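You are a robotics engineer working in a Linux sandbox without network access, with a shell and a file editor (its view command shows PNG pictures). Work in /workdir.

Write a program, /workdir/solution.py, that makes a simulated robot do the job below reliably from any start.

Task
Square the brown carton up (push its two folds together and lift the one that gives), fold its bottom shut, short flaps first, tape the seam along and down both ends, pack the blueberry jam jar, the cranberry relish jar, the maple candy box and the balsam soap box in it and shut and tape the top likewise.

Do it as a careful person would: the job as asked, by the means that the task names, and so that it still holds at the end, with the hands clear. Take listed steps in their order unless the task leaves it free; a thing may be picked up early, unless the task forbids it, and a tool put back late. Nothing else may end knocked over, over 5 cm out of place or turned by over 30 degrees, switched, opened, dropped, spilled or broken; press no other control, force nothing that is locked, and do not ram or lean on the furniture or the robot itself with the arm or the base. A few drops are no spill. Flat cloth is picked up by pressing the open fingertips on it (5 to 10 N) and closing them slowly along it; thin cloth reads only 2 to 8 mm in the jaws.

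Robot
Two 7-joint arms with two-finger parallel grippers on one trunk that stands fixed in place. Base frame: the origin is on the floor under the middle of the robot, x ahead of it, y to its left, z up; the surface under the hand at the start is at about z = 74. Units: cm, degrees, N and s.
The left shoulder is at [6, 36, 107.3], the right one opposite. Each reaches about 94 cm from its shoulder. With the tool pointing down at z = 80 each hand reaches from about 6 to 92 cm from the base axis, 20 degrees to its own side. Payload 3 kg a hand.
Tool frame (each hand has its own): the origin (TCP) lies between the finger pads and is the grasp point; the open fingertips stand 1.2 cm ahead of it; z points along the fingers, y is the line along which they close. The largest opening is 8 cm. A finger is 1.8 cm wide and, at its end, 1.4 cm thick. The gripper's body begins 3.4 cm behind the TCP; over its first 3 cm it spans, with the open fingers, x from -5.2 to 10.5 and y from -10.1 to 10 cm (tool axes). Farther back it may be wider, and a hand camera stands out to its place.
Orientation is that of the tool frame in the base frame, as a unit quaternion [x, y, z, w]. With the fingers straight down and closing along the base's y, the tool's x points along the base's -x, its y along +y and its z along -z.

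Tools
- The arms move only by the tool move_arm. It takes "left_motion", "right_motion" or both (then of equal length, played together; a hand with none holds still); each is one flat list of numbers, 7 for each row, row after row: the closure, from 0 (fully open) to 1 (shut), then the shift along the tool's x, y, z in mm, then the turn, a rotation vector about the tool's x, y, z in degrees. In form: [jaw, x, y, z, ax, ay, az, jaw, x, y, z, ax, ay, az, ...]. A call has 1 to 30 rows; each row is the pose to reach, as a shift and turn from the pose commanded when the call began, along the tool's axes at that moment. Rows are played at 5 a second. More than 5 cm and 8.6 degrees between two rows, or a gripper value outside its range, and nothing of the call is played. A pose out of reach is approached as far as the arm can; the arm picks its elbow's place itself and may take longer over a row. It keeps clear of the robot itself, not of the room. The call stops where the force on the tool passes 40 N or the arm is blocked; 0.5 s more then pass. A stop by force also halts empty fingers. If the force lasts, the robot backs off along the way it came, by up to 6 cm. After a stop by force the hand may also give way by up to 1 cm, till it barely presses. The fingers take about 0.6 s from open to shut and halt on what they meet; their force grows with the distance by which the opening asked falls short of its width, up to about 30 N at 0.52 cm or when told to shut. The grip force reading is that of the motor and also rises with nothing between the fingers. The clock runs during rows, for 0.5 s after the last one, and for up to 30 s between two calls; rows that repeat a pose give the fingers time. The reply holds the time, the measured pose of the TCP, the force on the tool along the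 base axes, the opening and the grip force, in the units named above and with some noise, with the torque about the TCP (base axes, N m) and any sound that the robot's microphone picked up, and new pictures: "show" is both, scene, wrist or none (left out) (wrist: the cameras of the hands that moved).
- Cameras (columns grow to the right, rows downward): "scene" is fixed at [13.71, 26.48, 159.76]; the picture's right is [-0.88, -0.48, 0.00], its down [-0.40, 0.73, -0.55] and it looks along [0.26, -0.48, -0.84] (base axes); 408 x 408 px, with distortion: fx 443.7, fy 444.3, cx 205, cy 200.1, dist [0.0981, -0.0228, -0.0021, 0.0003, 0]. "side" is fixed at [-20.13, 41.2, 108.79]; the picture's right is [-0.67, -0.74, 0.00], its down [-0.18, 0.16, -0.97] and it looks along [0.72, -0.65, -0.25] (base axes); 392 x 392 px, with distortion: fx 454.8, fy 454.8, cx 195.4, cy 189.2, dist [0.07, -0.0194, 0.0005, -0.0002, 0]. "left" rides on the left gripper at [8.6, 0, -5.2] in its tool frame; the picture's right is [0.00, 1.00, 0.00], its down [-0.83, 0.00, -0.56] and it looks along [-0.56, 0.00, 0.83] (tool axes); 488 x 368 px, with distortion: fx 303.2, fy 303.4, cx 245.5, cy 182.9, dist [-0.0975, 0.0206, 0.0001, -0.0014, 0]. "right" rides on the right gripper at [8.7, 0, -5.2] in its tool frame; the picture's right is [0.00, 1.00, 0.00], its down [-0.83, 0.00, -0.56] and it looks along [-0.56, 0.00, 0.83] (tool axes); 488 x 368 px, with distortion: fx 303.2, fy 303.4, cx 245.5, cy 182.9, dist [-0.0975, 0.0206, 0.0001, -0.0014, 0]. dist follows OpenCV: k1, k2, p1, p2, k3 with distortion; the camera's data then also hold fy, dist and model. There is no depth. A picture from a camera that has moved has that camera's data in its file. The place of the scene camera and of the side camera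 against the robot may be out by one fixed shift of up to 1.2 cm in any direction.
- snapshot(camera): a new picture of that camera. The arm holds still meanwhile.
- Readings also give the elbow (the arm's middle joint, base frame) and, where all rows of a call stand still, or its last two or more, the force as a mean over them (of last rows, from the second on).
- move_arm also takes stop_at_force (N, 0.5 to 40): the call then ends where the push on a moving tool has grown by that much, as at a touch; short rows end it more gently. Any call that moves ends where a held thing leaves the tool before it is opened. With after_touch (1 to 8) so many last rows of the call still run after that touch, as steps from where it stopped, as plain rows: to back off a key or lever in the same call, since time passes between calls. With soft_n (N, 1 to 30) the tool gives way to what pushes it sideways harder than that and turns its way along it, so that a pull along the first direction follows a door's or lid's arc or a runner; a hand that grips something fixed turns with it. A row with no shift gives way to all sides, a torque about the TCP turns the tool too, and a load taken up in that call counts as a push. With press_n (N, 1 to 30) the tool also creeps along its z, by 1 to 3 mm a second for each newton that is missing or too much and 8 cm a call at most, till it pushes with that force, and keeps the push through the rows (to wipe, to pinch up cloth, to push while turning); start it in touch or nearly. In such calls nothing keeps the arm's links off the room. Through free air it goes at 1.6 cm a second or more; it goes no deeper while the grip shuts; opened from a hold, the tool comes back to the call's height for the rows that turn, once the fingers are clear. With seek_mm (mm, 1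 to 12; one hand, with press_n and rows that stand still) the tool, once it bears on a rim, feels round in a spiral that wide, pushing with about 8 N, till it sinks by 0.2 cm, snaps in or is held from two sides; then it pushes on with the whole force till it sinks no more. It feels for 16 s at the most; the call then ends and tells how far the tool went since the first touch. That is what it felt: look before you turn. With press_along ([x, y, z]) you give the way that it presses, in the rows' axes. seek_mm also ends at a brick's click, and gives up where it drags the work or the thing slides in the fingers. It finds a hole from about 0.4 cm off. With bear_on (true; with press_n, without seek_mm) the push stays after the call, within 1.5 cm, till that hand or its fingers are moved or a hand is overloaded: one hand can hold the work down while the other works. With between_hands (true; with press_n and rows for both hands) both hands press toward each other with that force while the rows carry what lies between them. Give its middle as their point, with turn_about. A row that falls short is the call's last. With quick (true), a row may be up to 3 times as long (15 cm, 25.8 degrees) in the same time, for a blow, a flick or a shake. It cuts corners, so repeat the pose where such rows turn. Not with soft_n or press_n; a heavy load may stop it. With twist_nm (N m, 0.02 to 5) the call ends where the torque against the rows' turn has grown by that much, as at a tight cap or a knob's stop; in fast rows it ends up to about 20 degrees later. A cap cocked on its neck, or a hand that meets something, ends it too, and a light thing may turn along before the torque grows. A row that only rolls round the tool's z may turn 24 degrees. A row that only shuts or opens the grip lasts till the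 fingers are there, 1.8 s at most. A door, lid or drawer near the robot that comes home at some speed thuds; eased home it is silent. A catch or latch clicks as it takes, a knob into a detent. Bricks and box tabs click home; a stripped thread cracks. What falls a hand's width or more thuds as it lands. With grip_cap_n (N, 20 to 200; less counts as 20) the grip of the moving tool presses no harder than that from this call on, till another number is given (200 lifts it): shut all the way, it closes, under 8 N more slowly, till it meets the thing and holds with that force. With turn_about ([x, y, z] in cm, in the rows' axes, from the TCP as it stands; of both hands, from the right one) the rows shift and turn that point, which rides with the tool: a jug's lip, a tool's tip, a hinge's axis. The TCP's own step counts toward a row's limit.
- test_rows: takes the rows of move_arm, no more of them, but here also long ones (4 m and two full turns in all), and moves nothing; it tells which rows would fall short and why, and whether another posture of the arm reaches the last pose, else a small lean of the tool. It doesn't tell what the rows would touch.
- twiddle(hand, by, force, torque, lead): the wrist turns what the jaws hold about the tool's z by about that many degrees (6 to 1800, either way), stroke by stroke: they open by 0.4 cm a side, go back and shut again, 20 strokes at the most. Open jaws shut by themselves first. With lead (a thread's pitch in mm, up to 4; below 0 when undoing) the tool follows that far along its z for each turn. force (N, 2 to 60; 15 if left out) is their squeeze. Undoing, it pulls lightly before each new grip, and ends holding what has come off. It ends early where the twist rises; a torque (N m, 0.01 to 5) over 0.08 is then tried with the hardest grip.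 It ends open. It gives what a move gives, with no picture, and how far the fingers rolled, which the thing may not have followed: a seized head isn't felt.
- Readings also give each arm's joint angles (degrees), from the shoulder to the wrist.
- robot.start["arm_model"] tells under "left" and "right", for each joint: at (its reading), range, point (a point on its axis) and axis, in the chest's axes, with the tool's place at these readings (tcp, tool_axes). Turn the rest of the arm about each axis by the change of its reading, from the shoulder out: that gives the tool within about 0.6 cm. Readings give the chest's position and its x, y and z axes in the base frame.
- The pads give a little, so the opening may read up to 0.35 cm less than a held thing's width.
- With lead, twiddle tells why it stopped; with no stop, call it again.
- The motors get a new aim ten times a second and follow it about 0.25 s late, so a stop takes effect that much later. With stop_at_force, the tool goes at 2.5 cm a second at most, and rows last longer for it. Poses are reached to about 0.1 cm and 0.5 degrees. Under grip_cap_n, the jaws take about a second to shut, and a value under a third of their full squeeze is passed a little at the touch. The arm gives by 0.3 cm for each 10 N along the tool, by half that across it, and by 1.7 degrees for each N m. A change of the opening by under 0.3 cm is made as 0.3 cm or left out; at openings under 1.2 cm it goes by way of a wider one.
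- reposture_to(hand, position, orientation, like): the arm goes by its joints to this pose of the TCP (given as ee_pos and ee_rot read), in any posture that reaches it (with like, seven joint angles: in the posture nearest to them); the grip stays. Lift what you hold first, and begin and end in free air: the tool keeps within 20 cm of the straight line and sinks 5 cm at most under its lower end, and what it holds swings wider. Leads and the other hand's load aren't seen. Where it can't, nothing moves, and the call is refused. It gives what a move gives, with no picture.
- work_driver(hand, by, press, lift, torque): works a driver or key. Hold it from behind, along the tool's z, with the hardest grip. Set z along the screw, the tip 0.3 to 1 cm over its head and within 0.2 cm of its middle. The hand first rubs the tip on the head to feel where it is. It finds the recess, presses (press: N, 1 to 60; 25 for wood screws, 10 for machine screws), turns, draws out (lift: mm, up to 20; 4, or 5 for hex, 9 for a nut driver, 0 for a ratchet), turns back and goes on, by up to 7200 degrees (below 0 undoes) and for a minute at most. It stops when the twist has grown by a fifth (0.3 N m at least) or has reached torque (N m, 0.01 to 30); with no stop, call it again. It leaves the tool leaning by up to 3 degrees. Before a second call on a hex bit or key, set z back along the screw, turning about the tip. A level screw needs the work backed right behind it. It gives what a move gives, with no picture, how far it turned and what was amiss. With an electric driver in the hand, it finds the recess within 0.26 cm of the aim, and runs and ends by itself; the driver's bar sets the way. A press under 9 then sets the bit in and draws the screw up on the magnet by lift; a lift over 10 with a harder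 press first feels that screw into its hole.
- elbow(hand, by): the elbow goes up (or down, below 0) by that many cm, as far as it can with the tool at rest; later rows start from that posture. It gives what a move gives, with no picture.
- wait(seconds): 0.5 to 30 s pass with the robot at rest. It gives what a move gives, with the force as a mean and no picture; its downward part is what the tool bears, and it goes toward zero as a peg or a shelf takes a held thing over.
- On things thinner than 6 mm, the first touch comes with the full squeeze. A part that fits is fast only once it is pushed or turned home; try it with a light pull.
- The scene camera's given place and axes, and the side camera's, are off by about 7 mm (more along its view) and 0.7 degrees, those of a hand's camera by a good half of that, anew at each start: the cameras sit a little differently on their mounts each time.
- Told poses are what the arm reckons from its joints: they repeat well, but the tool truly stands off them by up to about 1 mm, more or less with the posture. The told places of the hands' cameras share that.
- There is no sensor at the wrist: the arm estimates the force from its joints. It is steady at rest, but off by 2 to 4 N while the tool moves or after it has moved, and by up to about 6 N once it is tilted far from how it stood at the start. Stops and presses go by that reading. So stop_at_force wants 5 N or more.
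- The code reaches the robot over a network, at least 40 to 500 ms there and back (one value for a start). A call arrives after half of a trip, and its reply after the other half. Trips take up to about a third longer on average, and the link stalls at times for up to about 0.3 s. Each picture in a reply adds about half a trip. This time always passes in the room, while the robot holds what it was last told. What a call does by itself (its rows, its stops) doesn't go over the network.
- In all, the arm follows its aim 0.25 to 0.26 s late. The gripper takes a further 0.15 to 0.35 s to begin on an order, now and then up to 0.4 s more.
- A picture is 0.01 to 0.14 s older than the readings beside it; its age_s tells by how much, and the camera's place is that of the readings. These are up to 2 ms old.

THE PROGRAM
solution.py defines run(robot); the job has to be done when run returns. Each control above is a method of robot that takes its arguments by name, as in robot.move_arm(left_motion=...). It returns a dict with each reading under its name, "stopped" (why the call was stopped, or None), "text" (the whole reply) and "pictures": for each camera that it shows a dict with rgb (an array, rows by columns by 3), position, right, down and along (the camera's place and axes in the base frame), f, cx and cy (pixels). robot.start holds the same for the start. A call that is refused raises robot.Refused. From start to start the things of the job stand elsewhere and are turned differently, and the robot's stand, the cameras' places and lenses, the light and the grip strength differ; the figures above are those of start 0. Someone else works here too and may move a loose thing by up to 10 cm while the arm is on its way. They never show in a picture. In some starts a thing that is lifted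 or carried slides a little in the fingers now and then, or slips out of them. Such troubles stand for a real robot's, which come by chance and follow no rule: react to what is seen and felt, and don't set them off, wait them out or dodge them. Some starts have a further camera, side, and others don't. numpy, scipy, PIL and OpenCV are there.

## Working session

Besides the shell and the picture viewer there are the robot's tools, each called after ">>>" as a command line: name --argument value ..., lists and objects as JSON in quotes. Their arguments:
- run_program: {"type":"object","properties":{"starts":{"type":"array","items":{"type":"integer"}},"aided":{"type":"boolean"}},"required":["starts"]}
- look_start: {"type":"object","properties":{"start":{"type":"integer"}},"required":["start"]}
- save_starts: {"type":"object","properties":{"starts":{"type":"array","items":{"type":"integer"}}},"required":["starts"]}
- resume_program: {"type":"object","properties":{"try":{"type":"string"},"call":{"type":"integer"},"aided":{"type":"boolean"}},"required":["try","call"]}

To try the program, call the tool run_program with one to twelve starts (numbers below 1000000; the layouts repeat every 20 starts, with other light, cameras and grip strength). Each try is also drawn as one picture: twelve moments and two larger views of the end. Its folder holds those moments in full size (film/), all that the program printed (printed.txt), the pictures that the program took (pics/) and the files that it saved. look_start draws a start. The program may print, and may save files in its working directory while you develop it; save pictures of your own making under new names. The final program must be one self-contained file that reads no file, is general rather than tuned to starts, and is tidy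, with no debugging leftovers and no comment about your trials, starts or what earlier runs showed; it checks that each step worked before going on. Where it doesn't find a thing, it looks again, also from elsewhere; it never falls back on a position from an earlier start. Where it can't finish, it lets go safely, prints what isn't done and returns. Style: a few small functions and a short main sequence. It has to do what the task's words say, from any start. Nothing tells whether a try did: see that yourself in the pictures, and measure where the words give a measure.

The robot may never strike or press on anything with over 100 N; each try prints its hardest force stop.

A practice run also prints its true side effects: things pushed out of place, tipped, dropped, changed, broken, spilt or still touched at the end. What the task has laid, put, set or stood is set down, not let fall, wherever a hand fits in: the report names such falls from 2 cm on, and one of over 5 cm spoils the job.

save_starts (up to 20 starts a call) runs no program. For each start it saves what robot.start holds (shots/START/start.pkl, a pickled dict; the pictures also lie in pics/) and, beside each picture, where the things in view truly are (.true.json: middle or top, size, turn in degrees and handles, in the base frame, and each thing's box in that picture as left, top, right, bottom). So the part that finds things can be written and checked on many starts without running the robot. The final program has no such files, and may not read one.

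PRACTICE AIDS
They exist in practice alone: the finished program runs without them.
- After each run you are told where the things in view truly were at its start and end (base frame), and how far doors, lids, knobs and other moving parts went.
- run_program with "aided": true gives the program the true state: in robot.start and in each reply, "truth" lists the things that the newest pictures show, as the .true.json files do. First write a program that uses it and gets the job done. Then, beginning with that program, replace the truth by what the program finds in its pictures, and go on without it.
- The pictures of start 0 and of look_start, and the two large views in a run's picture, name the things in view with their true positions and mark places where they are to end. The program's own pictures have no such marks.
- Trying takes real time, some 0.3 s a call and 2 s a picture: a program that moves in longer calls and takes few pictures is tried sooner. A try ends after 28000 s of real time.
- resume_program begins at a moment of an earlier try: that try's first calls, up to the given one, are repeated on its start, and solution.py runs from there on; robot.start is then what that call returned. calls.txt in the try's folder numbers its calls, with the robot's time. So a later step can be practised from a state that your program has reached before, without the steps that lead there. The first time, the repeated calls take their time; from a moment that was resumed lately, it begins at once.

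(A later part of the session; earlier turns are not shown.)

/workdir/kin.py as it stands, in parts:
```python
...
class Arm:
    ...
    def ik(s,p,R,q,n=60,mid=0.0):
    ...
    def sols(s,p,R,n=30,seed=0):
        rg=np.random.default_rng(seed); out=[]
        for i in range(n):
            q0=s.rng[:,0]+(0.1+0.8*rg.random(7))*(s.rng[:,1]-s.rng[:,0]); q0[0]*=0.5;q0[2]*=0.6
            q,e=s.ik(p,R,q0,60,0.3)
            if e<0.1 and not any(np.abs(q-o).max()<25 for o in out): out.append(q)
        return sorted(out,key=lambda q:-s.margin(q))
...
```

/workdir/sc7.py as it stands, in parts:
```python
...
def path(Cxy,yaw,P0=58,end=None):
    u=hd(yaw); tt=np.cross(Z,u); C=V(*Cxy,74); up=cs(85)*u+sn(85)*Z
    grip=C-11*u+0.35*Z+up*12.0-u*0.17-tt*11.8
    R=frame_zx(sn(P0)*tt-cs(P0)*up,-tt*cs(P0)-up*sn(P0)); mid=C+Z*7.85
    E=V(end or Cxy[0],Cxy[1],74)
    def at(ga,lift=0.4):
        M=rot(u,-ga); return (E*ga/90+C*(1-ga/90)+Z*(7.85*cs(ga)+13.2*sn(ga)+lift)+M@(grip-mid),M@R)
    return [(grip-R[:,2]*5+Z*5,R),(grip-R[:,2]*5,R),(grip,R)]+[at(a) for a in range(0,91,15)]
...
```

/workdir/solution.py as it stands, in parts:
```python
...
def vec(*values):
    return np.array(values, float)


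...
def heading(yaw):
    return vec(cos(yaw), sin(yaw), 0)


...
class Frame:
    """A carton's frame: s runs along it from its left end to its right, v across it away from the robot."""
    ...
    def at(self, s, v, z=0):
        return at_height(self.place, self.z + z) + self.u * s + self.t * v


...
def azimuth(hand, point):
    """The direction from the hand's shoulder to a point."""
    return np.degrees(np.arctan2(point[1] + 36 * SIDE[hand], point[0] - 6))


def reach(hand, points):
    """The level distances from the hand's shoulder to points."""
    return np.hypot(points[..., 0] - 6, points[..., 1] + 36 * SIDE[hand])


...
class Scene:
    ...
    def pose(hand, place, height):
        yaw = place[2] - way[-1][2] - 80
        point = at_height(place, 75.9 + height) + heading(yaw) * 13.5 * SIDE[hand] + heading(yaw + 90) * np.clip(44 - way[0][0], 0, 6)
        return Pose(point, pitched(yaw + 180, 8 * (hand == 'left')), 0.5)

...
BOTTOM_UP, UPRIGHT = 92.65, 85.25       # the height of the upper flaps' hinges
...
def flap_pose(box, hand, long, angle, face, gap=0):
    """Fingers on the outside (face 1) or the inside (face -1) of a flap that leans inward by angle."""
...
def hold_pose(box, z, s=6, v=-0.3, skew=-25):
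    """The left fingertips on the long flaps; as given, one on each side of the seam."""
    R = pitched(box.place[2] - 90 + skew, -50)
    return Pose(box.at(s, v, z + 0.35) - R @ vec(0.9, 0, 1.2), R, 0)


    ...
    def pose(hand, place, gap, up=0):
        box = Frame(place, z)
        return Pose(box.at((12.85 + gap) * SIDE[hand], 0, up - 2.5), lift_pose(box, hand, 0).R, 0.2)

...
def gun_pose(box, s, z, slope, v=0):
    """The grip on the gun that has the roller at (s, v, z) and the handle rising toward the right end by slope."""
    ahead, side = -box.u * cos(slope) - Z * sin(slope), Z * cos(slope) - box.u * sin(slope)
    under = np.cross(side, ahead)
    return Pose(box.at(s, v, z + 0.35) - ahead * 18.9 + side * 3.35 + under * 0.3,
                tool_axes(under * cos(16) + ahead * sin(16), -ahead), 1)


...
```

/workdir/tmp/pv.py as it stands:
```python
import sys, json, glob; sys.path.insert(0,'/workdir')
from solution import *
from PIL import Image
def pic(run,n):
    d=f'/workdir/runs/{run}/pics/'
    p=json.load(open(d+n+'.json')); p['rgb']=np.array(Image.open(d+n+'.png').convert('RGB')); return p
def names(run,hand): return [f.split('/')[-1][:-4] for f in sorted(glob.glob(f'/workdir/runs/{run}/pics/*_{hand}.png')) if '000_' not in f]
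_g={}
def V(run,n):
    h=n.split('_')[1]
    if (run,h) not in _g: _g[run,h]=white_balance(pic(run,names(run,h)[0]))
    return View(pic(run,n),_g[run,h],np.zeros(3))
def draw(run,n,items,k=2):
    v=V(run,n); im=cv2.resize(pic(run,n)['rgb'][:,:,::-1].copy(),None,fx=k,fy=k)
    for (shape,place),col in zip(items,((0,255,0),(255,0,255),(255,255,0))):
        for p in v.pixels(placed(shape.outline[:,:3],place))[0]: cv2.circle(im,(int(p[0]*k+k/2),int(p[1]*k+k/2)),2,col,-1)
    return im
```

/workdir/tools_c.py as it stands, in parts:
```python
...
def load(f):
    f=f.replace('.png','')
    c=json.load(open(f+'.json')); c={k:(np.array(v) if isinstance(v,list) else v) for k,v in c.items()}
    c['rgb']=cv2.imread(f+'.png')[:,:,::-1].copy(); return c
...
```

View /workdir/runs/105_start606/film.png

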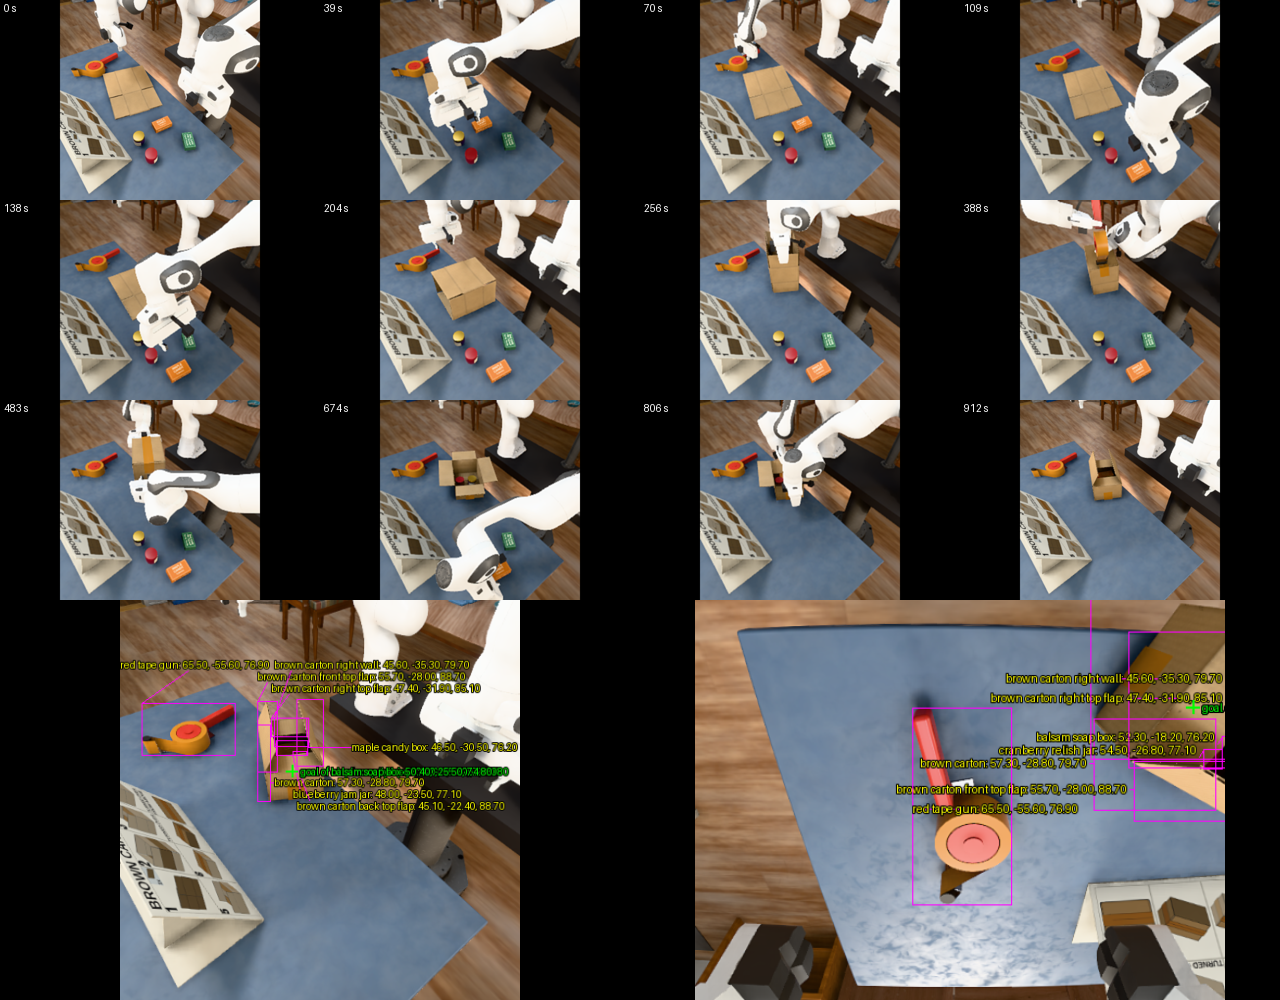

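```bash
cd /workdir; ls tmp/*.py | tr '\n' ' '; ls src
```

```text
tmp/cl.py tmp/cl2.py tmp/cl3.py tmp/cl4.py tmp/cl5.py tmp/cl6.py tmp/cl7.py tmp/cl8.py tmp/e1.py tmp/e2.py tmp/e3.py tmp/e4.py tmp/e5.py tmp/e6.py tmp/e7.py tmp/e8.py tmp/e9.py tmp/ed.py tmp/ed1.py tmp/edge.py tmp/f1.py tmp/f2.py tmp/g1.py tmp/g2.py tmp/g3.py tmp/g4.py tmp/h1.py tmp/h2.py tmp/h3.py tmp/h4.py tmp/h5.py tmp/h6.py tmp/h7.py tmp/h8.py tmp/hd.py tmp/j1.py tmp/k2.py tmp/k5.py tmp/ly.py tmp/ov.py tmp/ov2.py tmp/pv.py tmp/q.py tmp/q1.py tmp/q2.py tmp/r413.py tmp/r6.py tmp/r7.py tmp/res.py dev.py
p0.py
p1.py
p2.py
p3.py
p4.py
p5.py
p6.py
p7.py
t1.py
t10.py
t11.py
t12.py
t13.py
t13h.py
t14.py
t15.py
t16.py
t17.py
t18.py
t19.py
t2.py
t20.py
t21.py
t22.py
t3.py
t4.py
t5.py
t6.py
t7.py
t8.py
t9.py
tr.py
tr2.py
```

```bash
cd /workdir/tmp; python3 g4.py ../runs/105_start* 2>&1 | tail -3; ls -d ../runs/*start{6,26,46,66,86,106,126,146,166,206,226,306,326,406,426,446,506} 2>/dev/null | tr '\n' ' '
```

```text
../runs/044_start26 ../runs/045_start26 ../runs/048_start46 ../runs/050_start66 ../runs/051_start86 ../runs/052_start86 ../runs/053_start86 ../runs/054_start106 ../runs/061_start126 ../runs/063_start146 ../runs/064_start166 ../runs/075_start226 ../runs/079_start226 ../runs/080_start226 ../runs/081_start226 ../runs/087_start226 ../runs/088_start226 ../runs/089_start226 ../runs/090_start226 ../runs/093_start506 ../runs/098_start406 ../runs/099_start426 ../runs/100_start426 ../runs/102_start426 ../runs/102_start446 ../runs/103_start426 ../runs/103_start446 ../runs/104_start446 
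```

View /workdir/tmp/a.png

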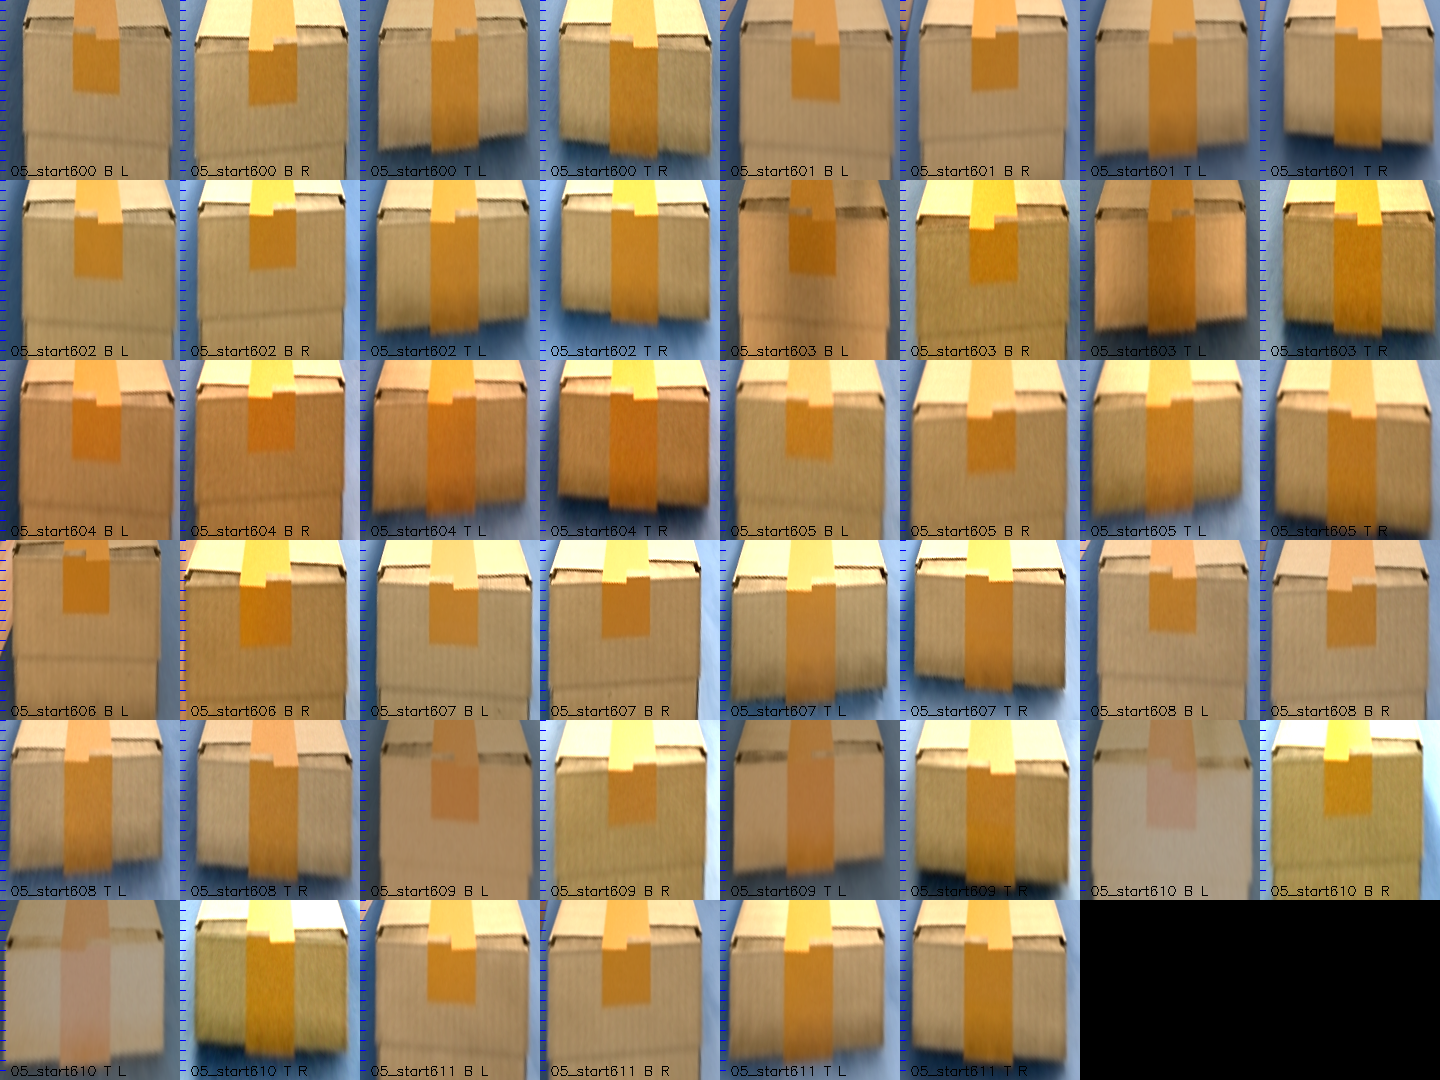

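```bash
cd /workdir; cat tmp/r7.py; echo ------; cat tmp/r6.py; echo -----; cat tmp/cl.py; grep -n -i -E "edge|work|carton|reach" runs/104_start446/log.txt | cut -c1-200 | head -50
```

```text
import sys; sys.path.insert(0,'..')
from kin import AR
from solution import *
np.set_printoptions(precision=0,suppress=True,linewidth=200)
print(AR['right'].rng.T)
for pl,z in [((42.5,-25,-105),BOTTOM_UP),((42.3,-24,-111),UPRIGHT),((47.5,-30,-112),BOTTOM_UP),((47.5,-25,-117),UPRIGHT)]:
    b=Frame(vec(*pl,0),z); q=vec(7,79,40,40,22,130,90)
    for a in [(-11.85,-5,117),(-10,1,90),(-10,1,70),(0,0,66),(12,0,66),(11.4,-1,45),(11.4,-1,32),(10,-4,25),(10.4,-4,15),(13,-4.5,20),(15,-4.5,25),(20,-4,35)]:
        g=gun_pose(b,*a); q,e=AR['right'].ik(g.p,g.R,q,80)
        if a[2]<40: print(pl,a,q,round(e,1),round(float(reach('right',g.p))))
------
import sys; sys.path.insert(0,'..')
from kin import AR
from solution import *
def slack(h,pose,q0):
    # how far outward (level, from shoulder) the pose can be moved
    d=heading(azimuth(h,pose.p)); last=-9
    q=np.array(q0,float)
    for k in np.arange(-8,8,0.5):
        q,e=AR[h].ik(pose.p+d*k,pose.R,q,80)
        if e>0.15: break
        last=k
    return last
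qr=[7,79,40,40,22,130,90]; ql=[10,50,10,70,0,60,0]
for pl in [(49,-24,-117.5),(49,-26,-117.5),(48,-26,-117.5),(48,-26,-113),(48,-26,-120),(48,-27,-117.5),(43.5,-24,-111)]:
    b=Frame(vec(*pl,0),UPRIGHT)
    r=[slack('right',gun_pose(b,*a),qr) for a in [(-13.4,-4.2,117),(-13.4,-5.6,112),(-11.85,-4.05,117),(-11,-3.4,125)]]
    b=Frame(vec(pl[0]-.4,pl[1]+.5,pl[2],0),UPRIGHT)
    l=[]
    for n in GOODS:
        g=packed_pose(b,n); q=AR['left'].sols(g.p+vec(-3,6,0),g.R,12)
        q=[x for x in q if x[1]>0 and abs(x[2])<70] or q
        l.append(slack('left',g,q[0]))
    print(pl,r,l)
-----
import sys; sys.path.insert(0,'/workdir'); import os; os.chdir('/workdir/tmp')
import solution as S
os.chdir('/workdir')
from bk import BA, np
HAND=np.array([[0,-7.5,-6.5,3.2],[0,-2.5,-6.5,3.2],[0,2.5,-6.5,3.2],[0,7.5,-6.5,3.2],[9,0,-6,2.5],[-3.5,0,-5,2],[0,0,-12,4.8],[0,0,-17,4.8],[0,0,-23,4.8]])
def sph(h,q):
    p,R,A,P=BA[h].fk(np.array([q],float)); P=P[0]; out=[];n=[]
    for a,b,k,rr,nm in((1,2,6,6.5,'up'),(2,3,1,6.5,'elb'),(3,4,6,5.8,'fore')):
        for t in np.arange(1,k+1)/k: out.append([*(P[a]*(1-t)+P[b]*t),rr]); n.append(f'{nm}{t:.1f}')
    for i,x in enumerate(HAND): out.append([*(p[0]+R[0]@x[:3]),x[3]]); n.append(f'h{i}')
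    return np.array(out),n
def gap(ql,qr):
    a,na=sph('left',ql); b,nb=sph('right',qr); d=np.linalg.norm(a[:,None,:3]-b[None,:,:3],axis=-1)-a[:,3,None]-b[None,:,3]
    i,j=np.unravel_index(d.argmin(),d.shape); return round(d.min(),1),na[i],nb[j]
def leaf(qr,c,yaw):
    b,nb=sph('right',qr); u=S.heading(yaw); t=S.heading(yaw+90)
    G=np.array([S.vec(*c,74)+u*s+t*(-9.65+19.3*k)+S.Z*26.5*k for s in np.arange(-21,21.1,1) for k in np.linspace(0,1,34)])
    d=np.linalg.norm(b[:,None,:3]-G,axis=-1).min(1)-b[:,3]; return round(d.min(),1),nb[d.argmin()]
def ik(h,pose,q0,keep=None):
    q,e,P=BA[h].ik(pose.p,pose.R,np.array([q0],float),25,0.0); return q[0],e[0]
if __name__=='__main__':
    print('69',gap([12,26,45,120,-123,22,117],[25,69,20,33,42,131,89]))
    print('101',gap([39,44,24,96,-118,21,112],[16,67,10,42,41,130,74]))
    print(BA['right'].fk(np.array([[16,67,10,42,41,130,74.]]))[3][0].round(1))
    def test(x,y,yaw,z=85.25,hold=(6,-0.3,-25),dz=-5.1,lf=((74,-33.3),-82)):
        box=S.Frame(S.vec(x,y,yaw,0),z)
        ql,el=ik('left',S.hold_pose(box,0,*hold),[35,44,28,98,-120,22,113]); qr,er=ik('right',S.gun_pose(box,-15,dz,115),[24,50,-4,62,43,129,66])
        return gap(ql,qr),leaf(qr,*lf),leaf(qr,(72.4,-17.2),-97),qr.round(),ql.round(),round(el+er,1)
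    for a in ((46.9,-24.5,-111),(42.8,-24.3,-115),(42.5,-24.3,-112),(44,-24.3,-112),(42,-24.3,-108),(41.5,-24.3,-110),(42,-28,-110),(48,-24,-102),(48,-30,-102),(48,-34,-95),(48,-34,-105),(48,-38,-100)): print(a,*test(*a))
    print('bottom'); 
    for a in ((42.7,-14,-105),(42.5,-25,-107),(44,-25,-107),(48,-30,-100)): print(a,*test(*a,z=92.65))
2:edge 41.5 work [  47.    -29.7  -117.58    0.  ] {'left': array([-0.15,  0.28,  0.  ]), 'right': array([ 0.22, -0.14,  0.  ])}
8:  !76 move_arm in ['view_sheet', 'rest'] left hand out of reach, : row 3 (row 3: the arm is stretched; short by 3.6 cm and 0.0 degrees)
```

```bash
cd /workdir/tmp; cat g1.py; cat > r8.py <<'E'
from g1 import *
import sys
r=sys.argv[1]
for n in names(r,'right'):
    P=json.load(open(f'/workdir/runs/{r}/pics/{n}.json'))
    print(n,np.round(P['position'],1))
E
python3 r8.py 105_start606; grep -n -E "box|carton|truth" ../runs/104_start446/log.txt | cut -c1-200 | head -30; sed -n 1,60p ../runs/104_start446/log.txt | cut -c1-180
```

```text
import sys, os; sys.path.insert(0,'/workdir/tmp')
from pv import *
def truth(k):
    T={}
    for f in glob.glob(f'/workdir/shots/{k%20}/pics/*.true.json'):
        for t in json.load(open(f))['things']:
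            if 'centre' in t: T[t['name'].replace('red ','')]=vec(*t['centre'][:2],t.get('yaw',0),0)
    return T
def runs():
    seen={}
    for d in sorted(os.listdir('/workdir/runs')):
        if glob.glob(f'/workdir/runs/{d}/pics/00[5-8]_left.png'): seen[int(d.split('start')[1])]=d
    return seen
if __name__=='__main__':
    rows=[]
    for k,r in runs().items():
        T=truth(k)
        for n in names(r,'left')[:9]:
            v=V(r,n)
            for name in list(THINGS)[1:]:
                c=v.pixels(at_height(T[name],THINGS[name].top)[None,None])[0,0]
                if not(50<c[0]<438 and 45<c[1]<235) or v.eye[2]<103: continue
                pl=T[name]+np.c_[np.array([(x,y) for x in np.arange(-1,1.1,.2) for y in np.arange(-1,1.1,.2)]),np.zeros((121,2))]
                s=match([v],THINGS[name].shape,pl,1.2 if v.eye[2]>110 else 0.8).max()
                rows.append((float(s),r,n,name,c.astype(int)))
    rows.sort(key=lambda a:a[0]); print(len(rows))
    out=[]
    for s,r,n,name,c in [x for x in rows if x[0]<0.72][:70]:
        im=np.ascontiguousarray(cv2.resize(pic(r,n)['rgb'][c[1]-45:c[1]+45,c[0]-45:c[0]+45],(140,140)))
        cv2.putText(im,f'{r[9:]} {n[:3]} {name[:3]} {s:.2f}',(1,10),0,0.38,(0,0,0)); out.append(im)
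    out+= [out[0]*0]*(-len(out)%10)
    Image.fromarray(np.vstack([np.hstack(out[i:i+10]) for i in range(0,len(out),10)])).save('/workdir/tmp/a.png')
    for name in list(THINGS)[1:]: print(name,np.quantile([x[0] for x in rows if x[3]==name],[0.02,0.05,0.1,0.25,0.5]).round(2))
007_right [ 44.1 -44.  120. ]
010_right [ 54. -44. 120.]
013_right [ 65.9 -56.1 105. ]
015_right [ 65.6 -55.7 105.1]
038_right [ 65.7 -55.5 105.1]
041_right [ 52.  -59.6  86.6]
076_right [ 57.9 -28.  117.9]
101_right [ 53.8 -24.3 118. ]
119_right [ 52.2 -18.1 125.6]
135_right [ 50.1 -18.5 131.1]
146_right [ 43.6 -30.7 131.1]
159_right [ 44.5 -30.4 125. ]
171_right [ 44.4 -30.5 129.1]
175_right [ 62.  -59.1 105.2]
177_right [ 48.3 -63.4  86.6]
182_right [ 48.3 -63.4  83.7]
186_right [ 60.9 -10.2 123.8]
217_right [ 45.2 -30.7 129.1]
219_right [ 50.1 -29.6 118.6]
221_right [ 58.2  -7.  118.6]
224_right [ 41.9 -52.1 118.7]
226_right [ 45.6 -29.6 129. ]
246_right [ 43.5 -25.1 128.8]
262_right [ 44.4 -25.  122.1]
282_right [ 45.9 -24.6 122. ]
302_right [ 45.8 -24.6 121.8]
322_right [ 45.8 -24.6 122. ]
342_right [ 46.1 -24.8 121.8]
357_right [ 46.1 -24.6 125. ]
369_right [ 46.  -24.8 121.6]
373_right [ 65.6 -55.4 105.1]
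375_right [ 52.2 -59.8  86.5]
380_right [ 52.2 -59.8  83.5]
383_right [ 63.3  -5.8 116.2]
5:#50 took maple candy box [ 60.05   3.54 169.58] ([59.9, 3.6, 77.5], 170.0, 0) o 4.86
154:#412 took maple candy box [ 68.07  25.07 169.6 ] ([68.1, 25.1, 77.5], 170.0, 0) o 4.86
157:#419 packed maple candy box ([41.8, -30.6, 76.2], 159.0, 0)
160:#432 took balsam soap box [ 55.83  18.02 600.13] ([55.7, 18.0, 77.5], 60.0, 0) o 4.8
163:#438 packed balsam soap box ([48.5, -18.3, 76.2], 148.0, 0)
#17 KEEP 0 t=22
edge 41.5 work [  47.    -29.7  -117.58    0.  ] {'left': array([-0.15,  0.28,  0.  ]), 'right': array([ 0.22, -0.14,  0.  ])}
#36 took tape gun [ 65.42 -55.32   9.7 ] ([65.4, -55.2, 78.6], 10.0, 2) o 2.21
    ~37 t=55.7 tape gun rel [-4.36  1.77  1.07] z 84 tilt 2 o 2.21 g 20.2 F [ 1.5  0.4 -5.3] T [0.3  0.3  0.14]
#50 took maple candy box [ 60.05   3.54 169.58] ([59.9, 3.6, 77.5], 170.0, 0) o 4.86
    ~51 t=82.9 maple can rel [0.06 0.14 1.43] z 84 tilt 0 o 4.86 g 19.7 F [-1.7  0.4 -4.5] T [ 0.01 -0.28 -0.06]
#59 sheet [ 61.22 -20.44] -105.2 0.95 ([61.3, -20.4, 74.2], -106.0, 0)
  !76 move_arm in ['view_sheet', 'rest'] left hand out of reach, : row 3 (row 3: the arm is stretched; short by 3.6 cm and 0.0 degrees)
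#79 sheet [ 55.45 -16.78] -95.6 0.74 ([55.4, -16.6, 74.2], -96.0, 0)
#93 locate [ 55.43 -18.28 -95.15   0.  ] 0.74 bawa=94 tilt 0 ([50.4, -16.7, 81.8], -95.0)
#93 KEEP 1 t=184
#106 locate [ 55.17 -18.05 -87.88  -6.53] 0.94 bawa=97 tilt 90 ([55.2, -17.2, 92.1], -88.0)
#106 KEEP 2 t=213
#116 locate [  47.04  -29.66 -116.77   -0.48] 0.66 bawa=90 tilt 90 ([47.0, -29.6, 92.1], -117.0)
#116 KEEP 3 t=234
#121 dwell lebo=156 ribo=155 [-1.2 -3.2  3.1] [3.1 0.4 4. ]
#130 short True bawa=91 lebo=95 ribo=95 tilt 90 ([47.0, -29.5, 92.1], -117.0)
#138 hold [ 0.2  1.  16.1]
#138 long True [ 0.2  1.  16.1]
#140 locate [  46.98  -29.69 -112.79    0.  ] 0.65 babo=90 bato=3 bawa=88 frbo=90 lebo=95 ribo=95 tilt 89 ([46.9, -30.0, 92.1], -114.0)
#148 took tape gun [ 63.86 -56.9    9.71] ([64.1, -57.0, 78.7], 10.0, 2) o 2.21
    ~149 t=319.5 tape gun rel [-4.61  1.72  1.15] z 81 tilt 2 o 2.21 g 19.4 F [ 0.9 -0.5 -3.5] T [0.16 0.32 0.02]
    seat 0.82890046
    seat 0.8267373
    roll (-13.4, -5.2, 113) 0 2.21 20.0 T -0.44 F [-0.43 -1.8 ]
    roll (-11.85, -5.0, 117) 0 2.21 20.1 T 0.02 F [-5.09 -2.5 ]
    roll (-11.85, -4.85, 117) 0.3 2.24 19.7 T 0.04 F [-5.81 -2.9 ]
    ~157 t=337.4 tape gun rel [-4.49  1.99  1.06] z 103 tilt 91 o 2.27 g 20.1 F [ 5.7  3.7 -2.6] T [ 0.33 -0.01 -0.09]
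    roll (-11.85, -4.7, 118) 0.6 2.27 20.1 T -0.01 F [-5.62 -2.6 ]
    roll (-11.85, -4.6, 121) 0.8 2.3 19.9 T 0.06 F [-5.37 -2.1 ]
    roll (-11.85, -4.55, 125) 0.9 2.34 20.4 T 0.13 F [-4.75 -1.3 ]
  !160 move_arm in ['guide', 'carry'] heard: rip
    roll (-10.6, -0.8, 96) 0.9 2.4 20.4 T -0.03 F [-3.91 -0.9 ]
  !161 move_arm in ['guide', 'carry'] heard: rip, rip, rip
    roll (-8.9, 0.5, 72) 0.9 2.24 20.2 T -0.1 F [-0.55 21.4 ]
  !162 move_arm in ['tape_down', 'shift_hold'] heard: rip
    ~164 t=356.7 tape gun rel [-4.78  1.95  1.02] z 113 tilt 90 o 2.24 g 20.2 F [ 5.5 -1.9 20.4] T [ 0.31 -0.07 -0.02]
#164 hold [ 1.2  1.9 19.3]
  !165 move_arm in ['guide', 'carry'] heard: rip, rip, rip, rip
    ~165 t=362.8 tape gun rel [-4.57  2.18  0.94] z 112 tilt 88 o 2.37 g 20.3 F [ 4.7 -0.6  2.6] T [0.31 0.2  0.27]
    roll (10.6, 0.4, 66) 0 2.37 20.3 T -0.34 F [-1.27  2.6 ]
#168 hold [ 0.6 -0.3 16.6]
  !169 move_arm in ['guide', 'carry'] heard: rip
    ~169 t=373.8 tape gun rel [-4.96  1.34  1.1 ] z 105 tilt 91 o 2.34 g 19.7 F [ 3.5 -1.8 -1.5] T [0.5  0.13 0.9 ]
    roll (11.4, -0.8, 32) 0 2.34 19.7 T -1.0 F [ 0.3 -1.5]
  !170 move_arm in ['guide', 'carry'] heard: rip, rip
    ~170 t=377.2 tape gun rel [-5.23  0.67  0.92] z 100 tilt 92 o 2.59 g 20.2 F [ 3.1 -6.3  0.3] T [0.87 0.15 1.23]
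    roll (10.4, -1.5, 15) 0 2.59 20.2 T -1.42 F [4.61 0.3 ]
    roll (10.2, -4, 15) 0 2.62 20.1 T -1.4 F [ 4.06 -0.5 ]
  !172 move_arm in ['guide', 'carry'] heard: snap
    roll (20, -4, 35) 0 2.62 20.1 T -0.86 F [-0.59 -1.9 ]
  !173 move_arm in ['lay_tape', 'carry'] stopped in row 30 (right hand): the held thing left the tool
    ~173 t=389.7 tape gun rel [-2.17 -0.71  5.84] z 82 tilt 0 o 0.0 g 13.6 F [ 1.6 -0.7  0. ] T [0.03 0.28 0.05]
#183 handle (array([ 54.26, -63.53,  15.04,   0.  ]), False) 0.96 ([62.2, -59.6, 76.9], 16.0, 0)
    gun [ 54.26 -63.53  15.04   0.  ] True 0.28296328
#187 locate [  47.07  -29.46 -112.8     0.  ] 0.66 babo=90 bawa=88 frbo=90 lebo=95 ribo=96 tilt 90 ([47.0, -29.8, 92.1], -114.0)
#197 locate [  46.86  -29.55 -118.84    0.  ] 0.65 babo=90 bawa=88 frbo=90 lebo=95 ribo=96 tilt 90 ([46.7, -29.9, 92.1], -120.0)
#206 hold [ 1.2  1.1 16.4]
#206 long True [ 1.2  1.1 16.4]
#208 locate [  46.98  -29.66 -118.36    0.  ] 0.62 babo=90 bawa=88 frbo=90 lebo=94 ribo=96 tilt 90 ([46.8, -30.0, 92.1], -119.0)
```

```bash
cd /workdir/tmp; cat > r9.py <<'E'
import sys; sys.path.insert(0,'..')
from kin import AR
from solution import *
def slack(h,pose,q0):
    d=heading(azimuth(h,pose.p)); last=-9
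    q=np.array(q0,float)
    for k in np.arange(-8,8,0.5):
        q,e=AR[h].ik(pose.p+d*k,pose.R,q,80)
        if e>0.15: break
        last=k
    return float(last)
qr=[7,79,40,40,22,130,90]
for pl in [(50.5,-24.8,-116),(49,-25,-116),(48,-25,-116),(47,-25,-116),(47,-25,-112),(47,-29.7,-117.6),(48,-30.7,-119),(48,-29.7,-119),(49,-31.7,-120.4),(49,-30.7,-120.4),(43,-23.5,-110)]:
  for z in (UPRIGHT,):
    b=Frame(vec(*pl,0),z)
    r=[slack('right',gun_pose(b,*a),qr) for a in [(-14.5,-1,106),(-13.4,-5.2,113),(-11.85,-5,117),(-10.95,-4.55,125)]]
    l=[slack('left',hold_pose(b,-1.2,*a),[35,44,28,98,-120,22,113]) for a in [(),(2,-5.8,-12)]]
    for a in (0,50,96):
        g=flap_pose(b,'left',True,a,1); q=AR['left'].sols(g.p+vec(-3,6,0),g.R,12)
        q=[x for x in q if x[1]>0 and abs(x[2])<70] or q
        l.append(slack('left',g,q[0]))
    print(pl,z,round(float(reach('right',b.at(-11.35,0))),1),r,l)
E
python3 r9.py
```

```text
(50.5, -24.8, -116) 85.25 53.9 [0.5, -0.5, -0.5, -2.5] [7.5, 7.5, 7.5, 7.5, 7.5]
(49, -25, -116) 85.25 52.5 [2.0, 1.0, 1.0, -1.0] [7.5, 7.5, 7.5, 7.5, 7.5]
(48, -25, -116) 85.25 51.5 [3.5, 2.0, 2.0, 0.0] [7.5, 7.5, 7.5, 7.5, 7.5]
(47, -25, -116) 85.25 50.6 [4.5, 3.0, 3.0, 1.0] [7.5, 7.5, 7.5, 7.5, 7.5]
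(47, -25, -112) 85.25 50.1 [4.5, 3.0, 3.0, 1.5] [7.5, 7.5, 7.5, 7.5, 7.5]
(47, -29.7, -117.6) 85.25 49.1 [5.5, 4.0, 4.0, 2.5] [7.5, 7.5, 7.5, 7.5, 7.5]
(48, -30.7, -119) 85.25 49.9 [4.5, 3.0, 3.0, 1.5] [7.5, 7.5, 7.5, 7.5, 7.5]
(48, -29.7, -119) 85.25 50.2 [4.5, 3.0, 3.0, 1.5] [7.5, 7.5, 7.5, 7.5, 7.5]
(49, -31.7, -120.4) 85.25 50.7 [3.5, 2.0, 2.0, 0.5] [7.5, 7.5, 7.5, 7.5, 7.5]
(49, -30.7, -120.4) 85.25 51.0 [3.5, 2.0, 2.0, 0.5] [7.5, 7.5, 7.5, 7.5, 7.5]
(43, -23.5, -110) 85.25 47.0 [7.5, 6.5, 6.5, 5.0] [7.5, 7.5, 7.5, 7.5, 7.5]
```

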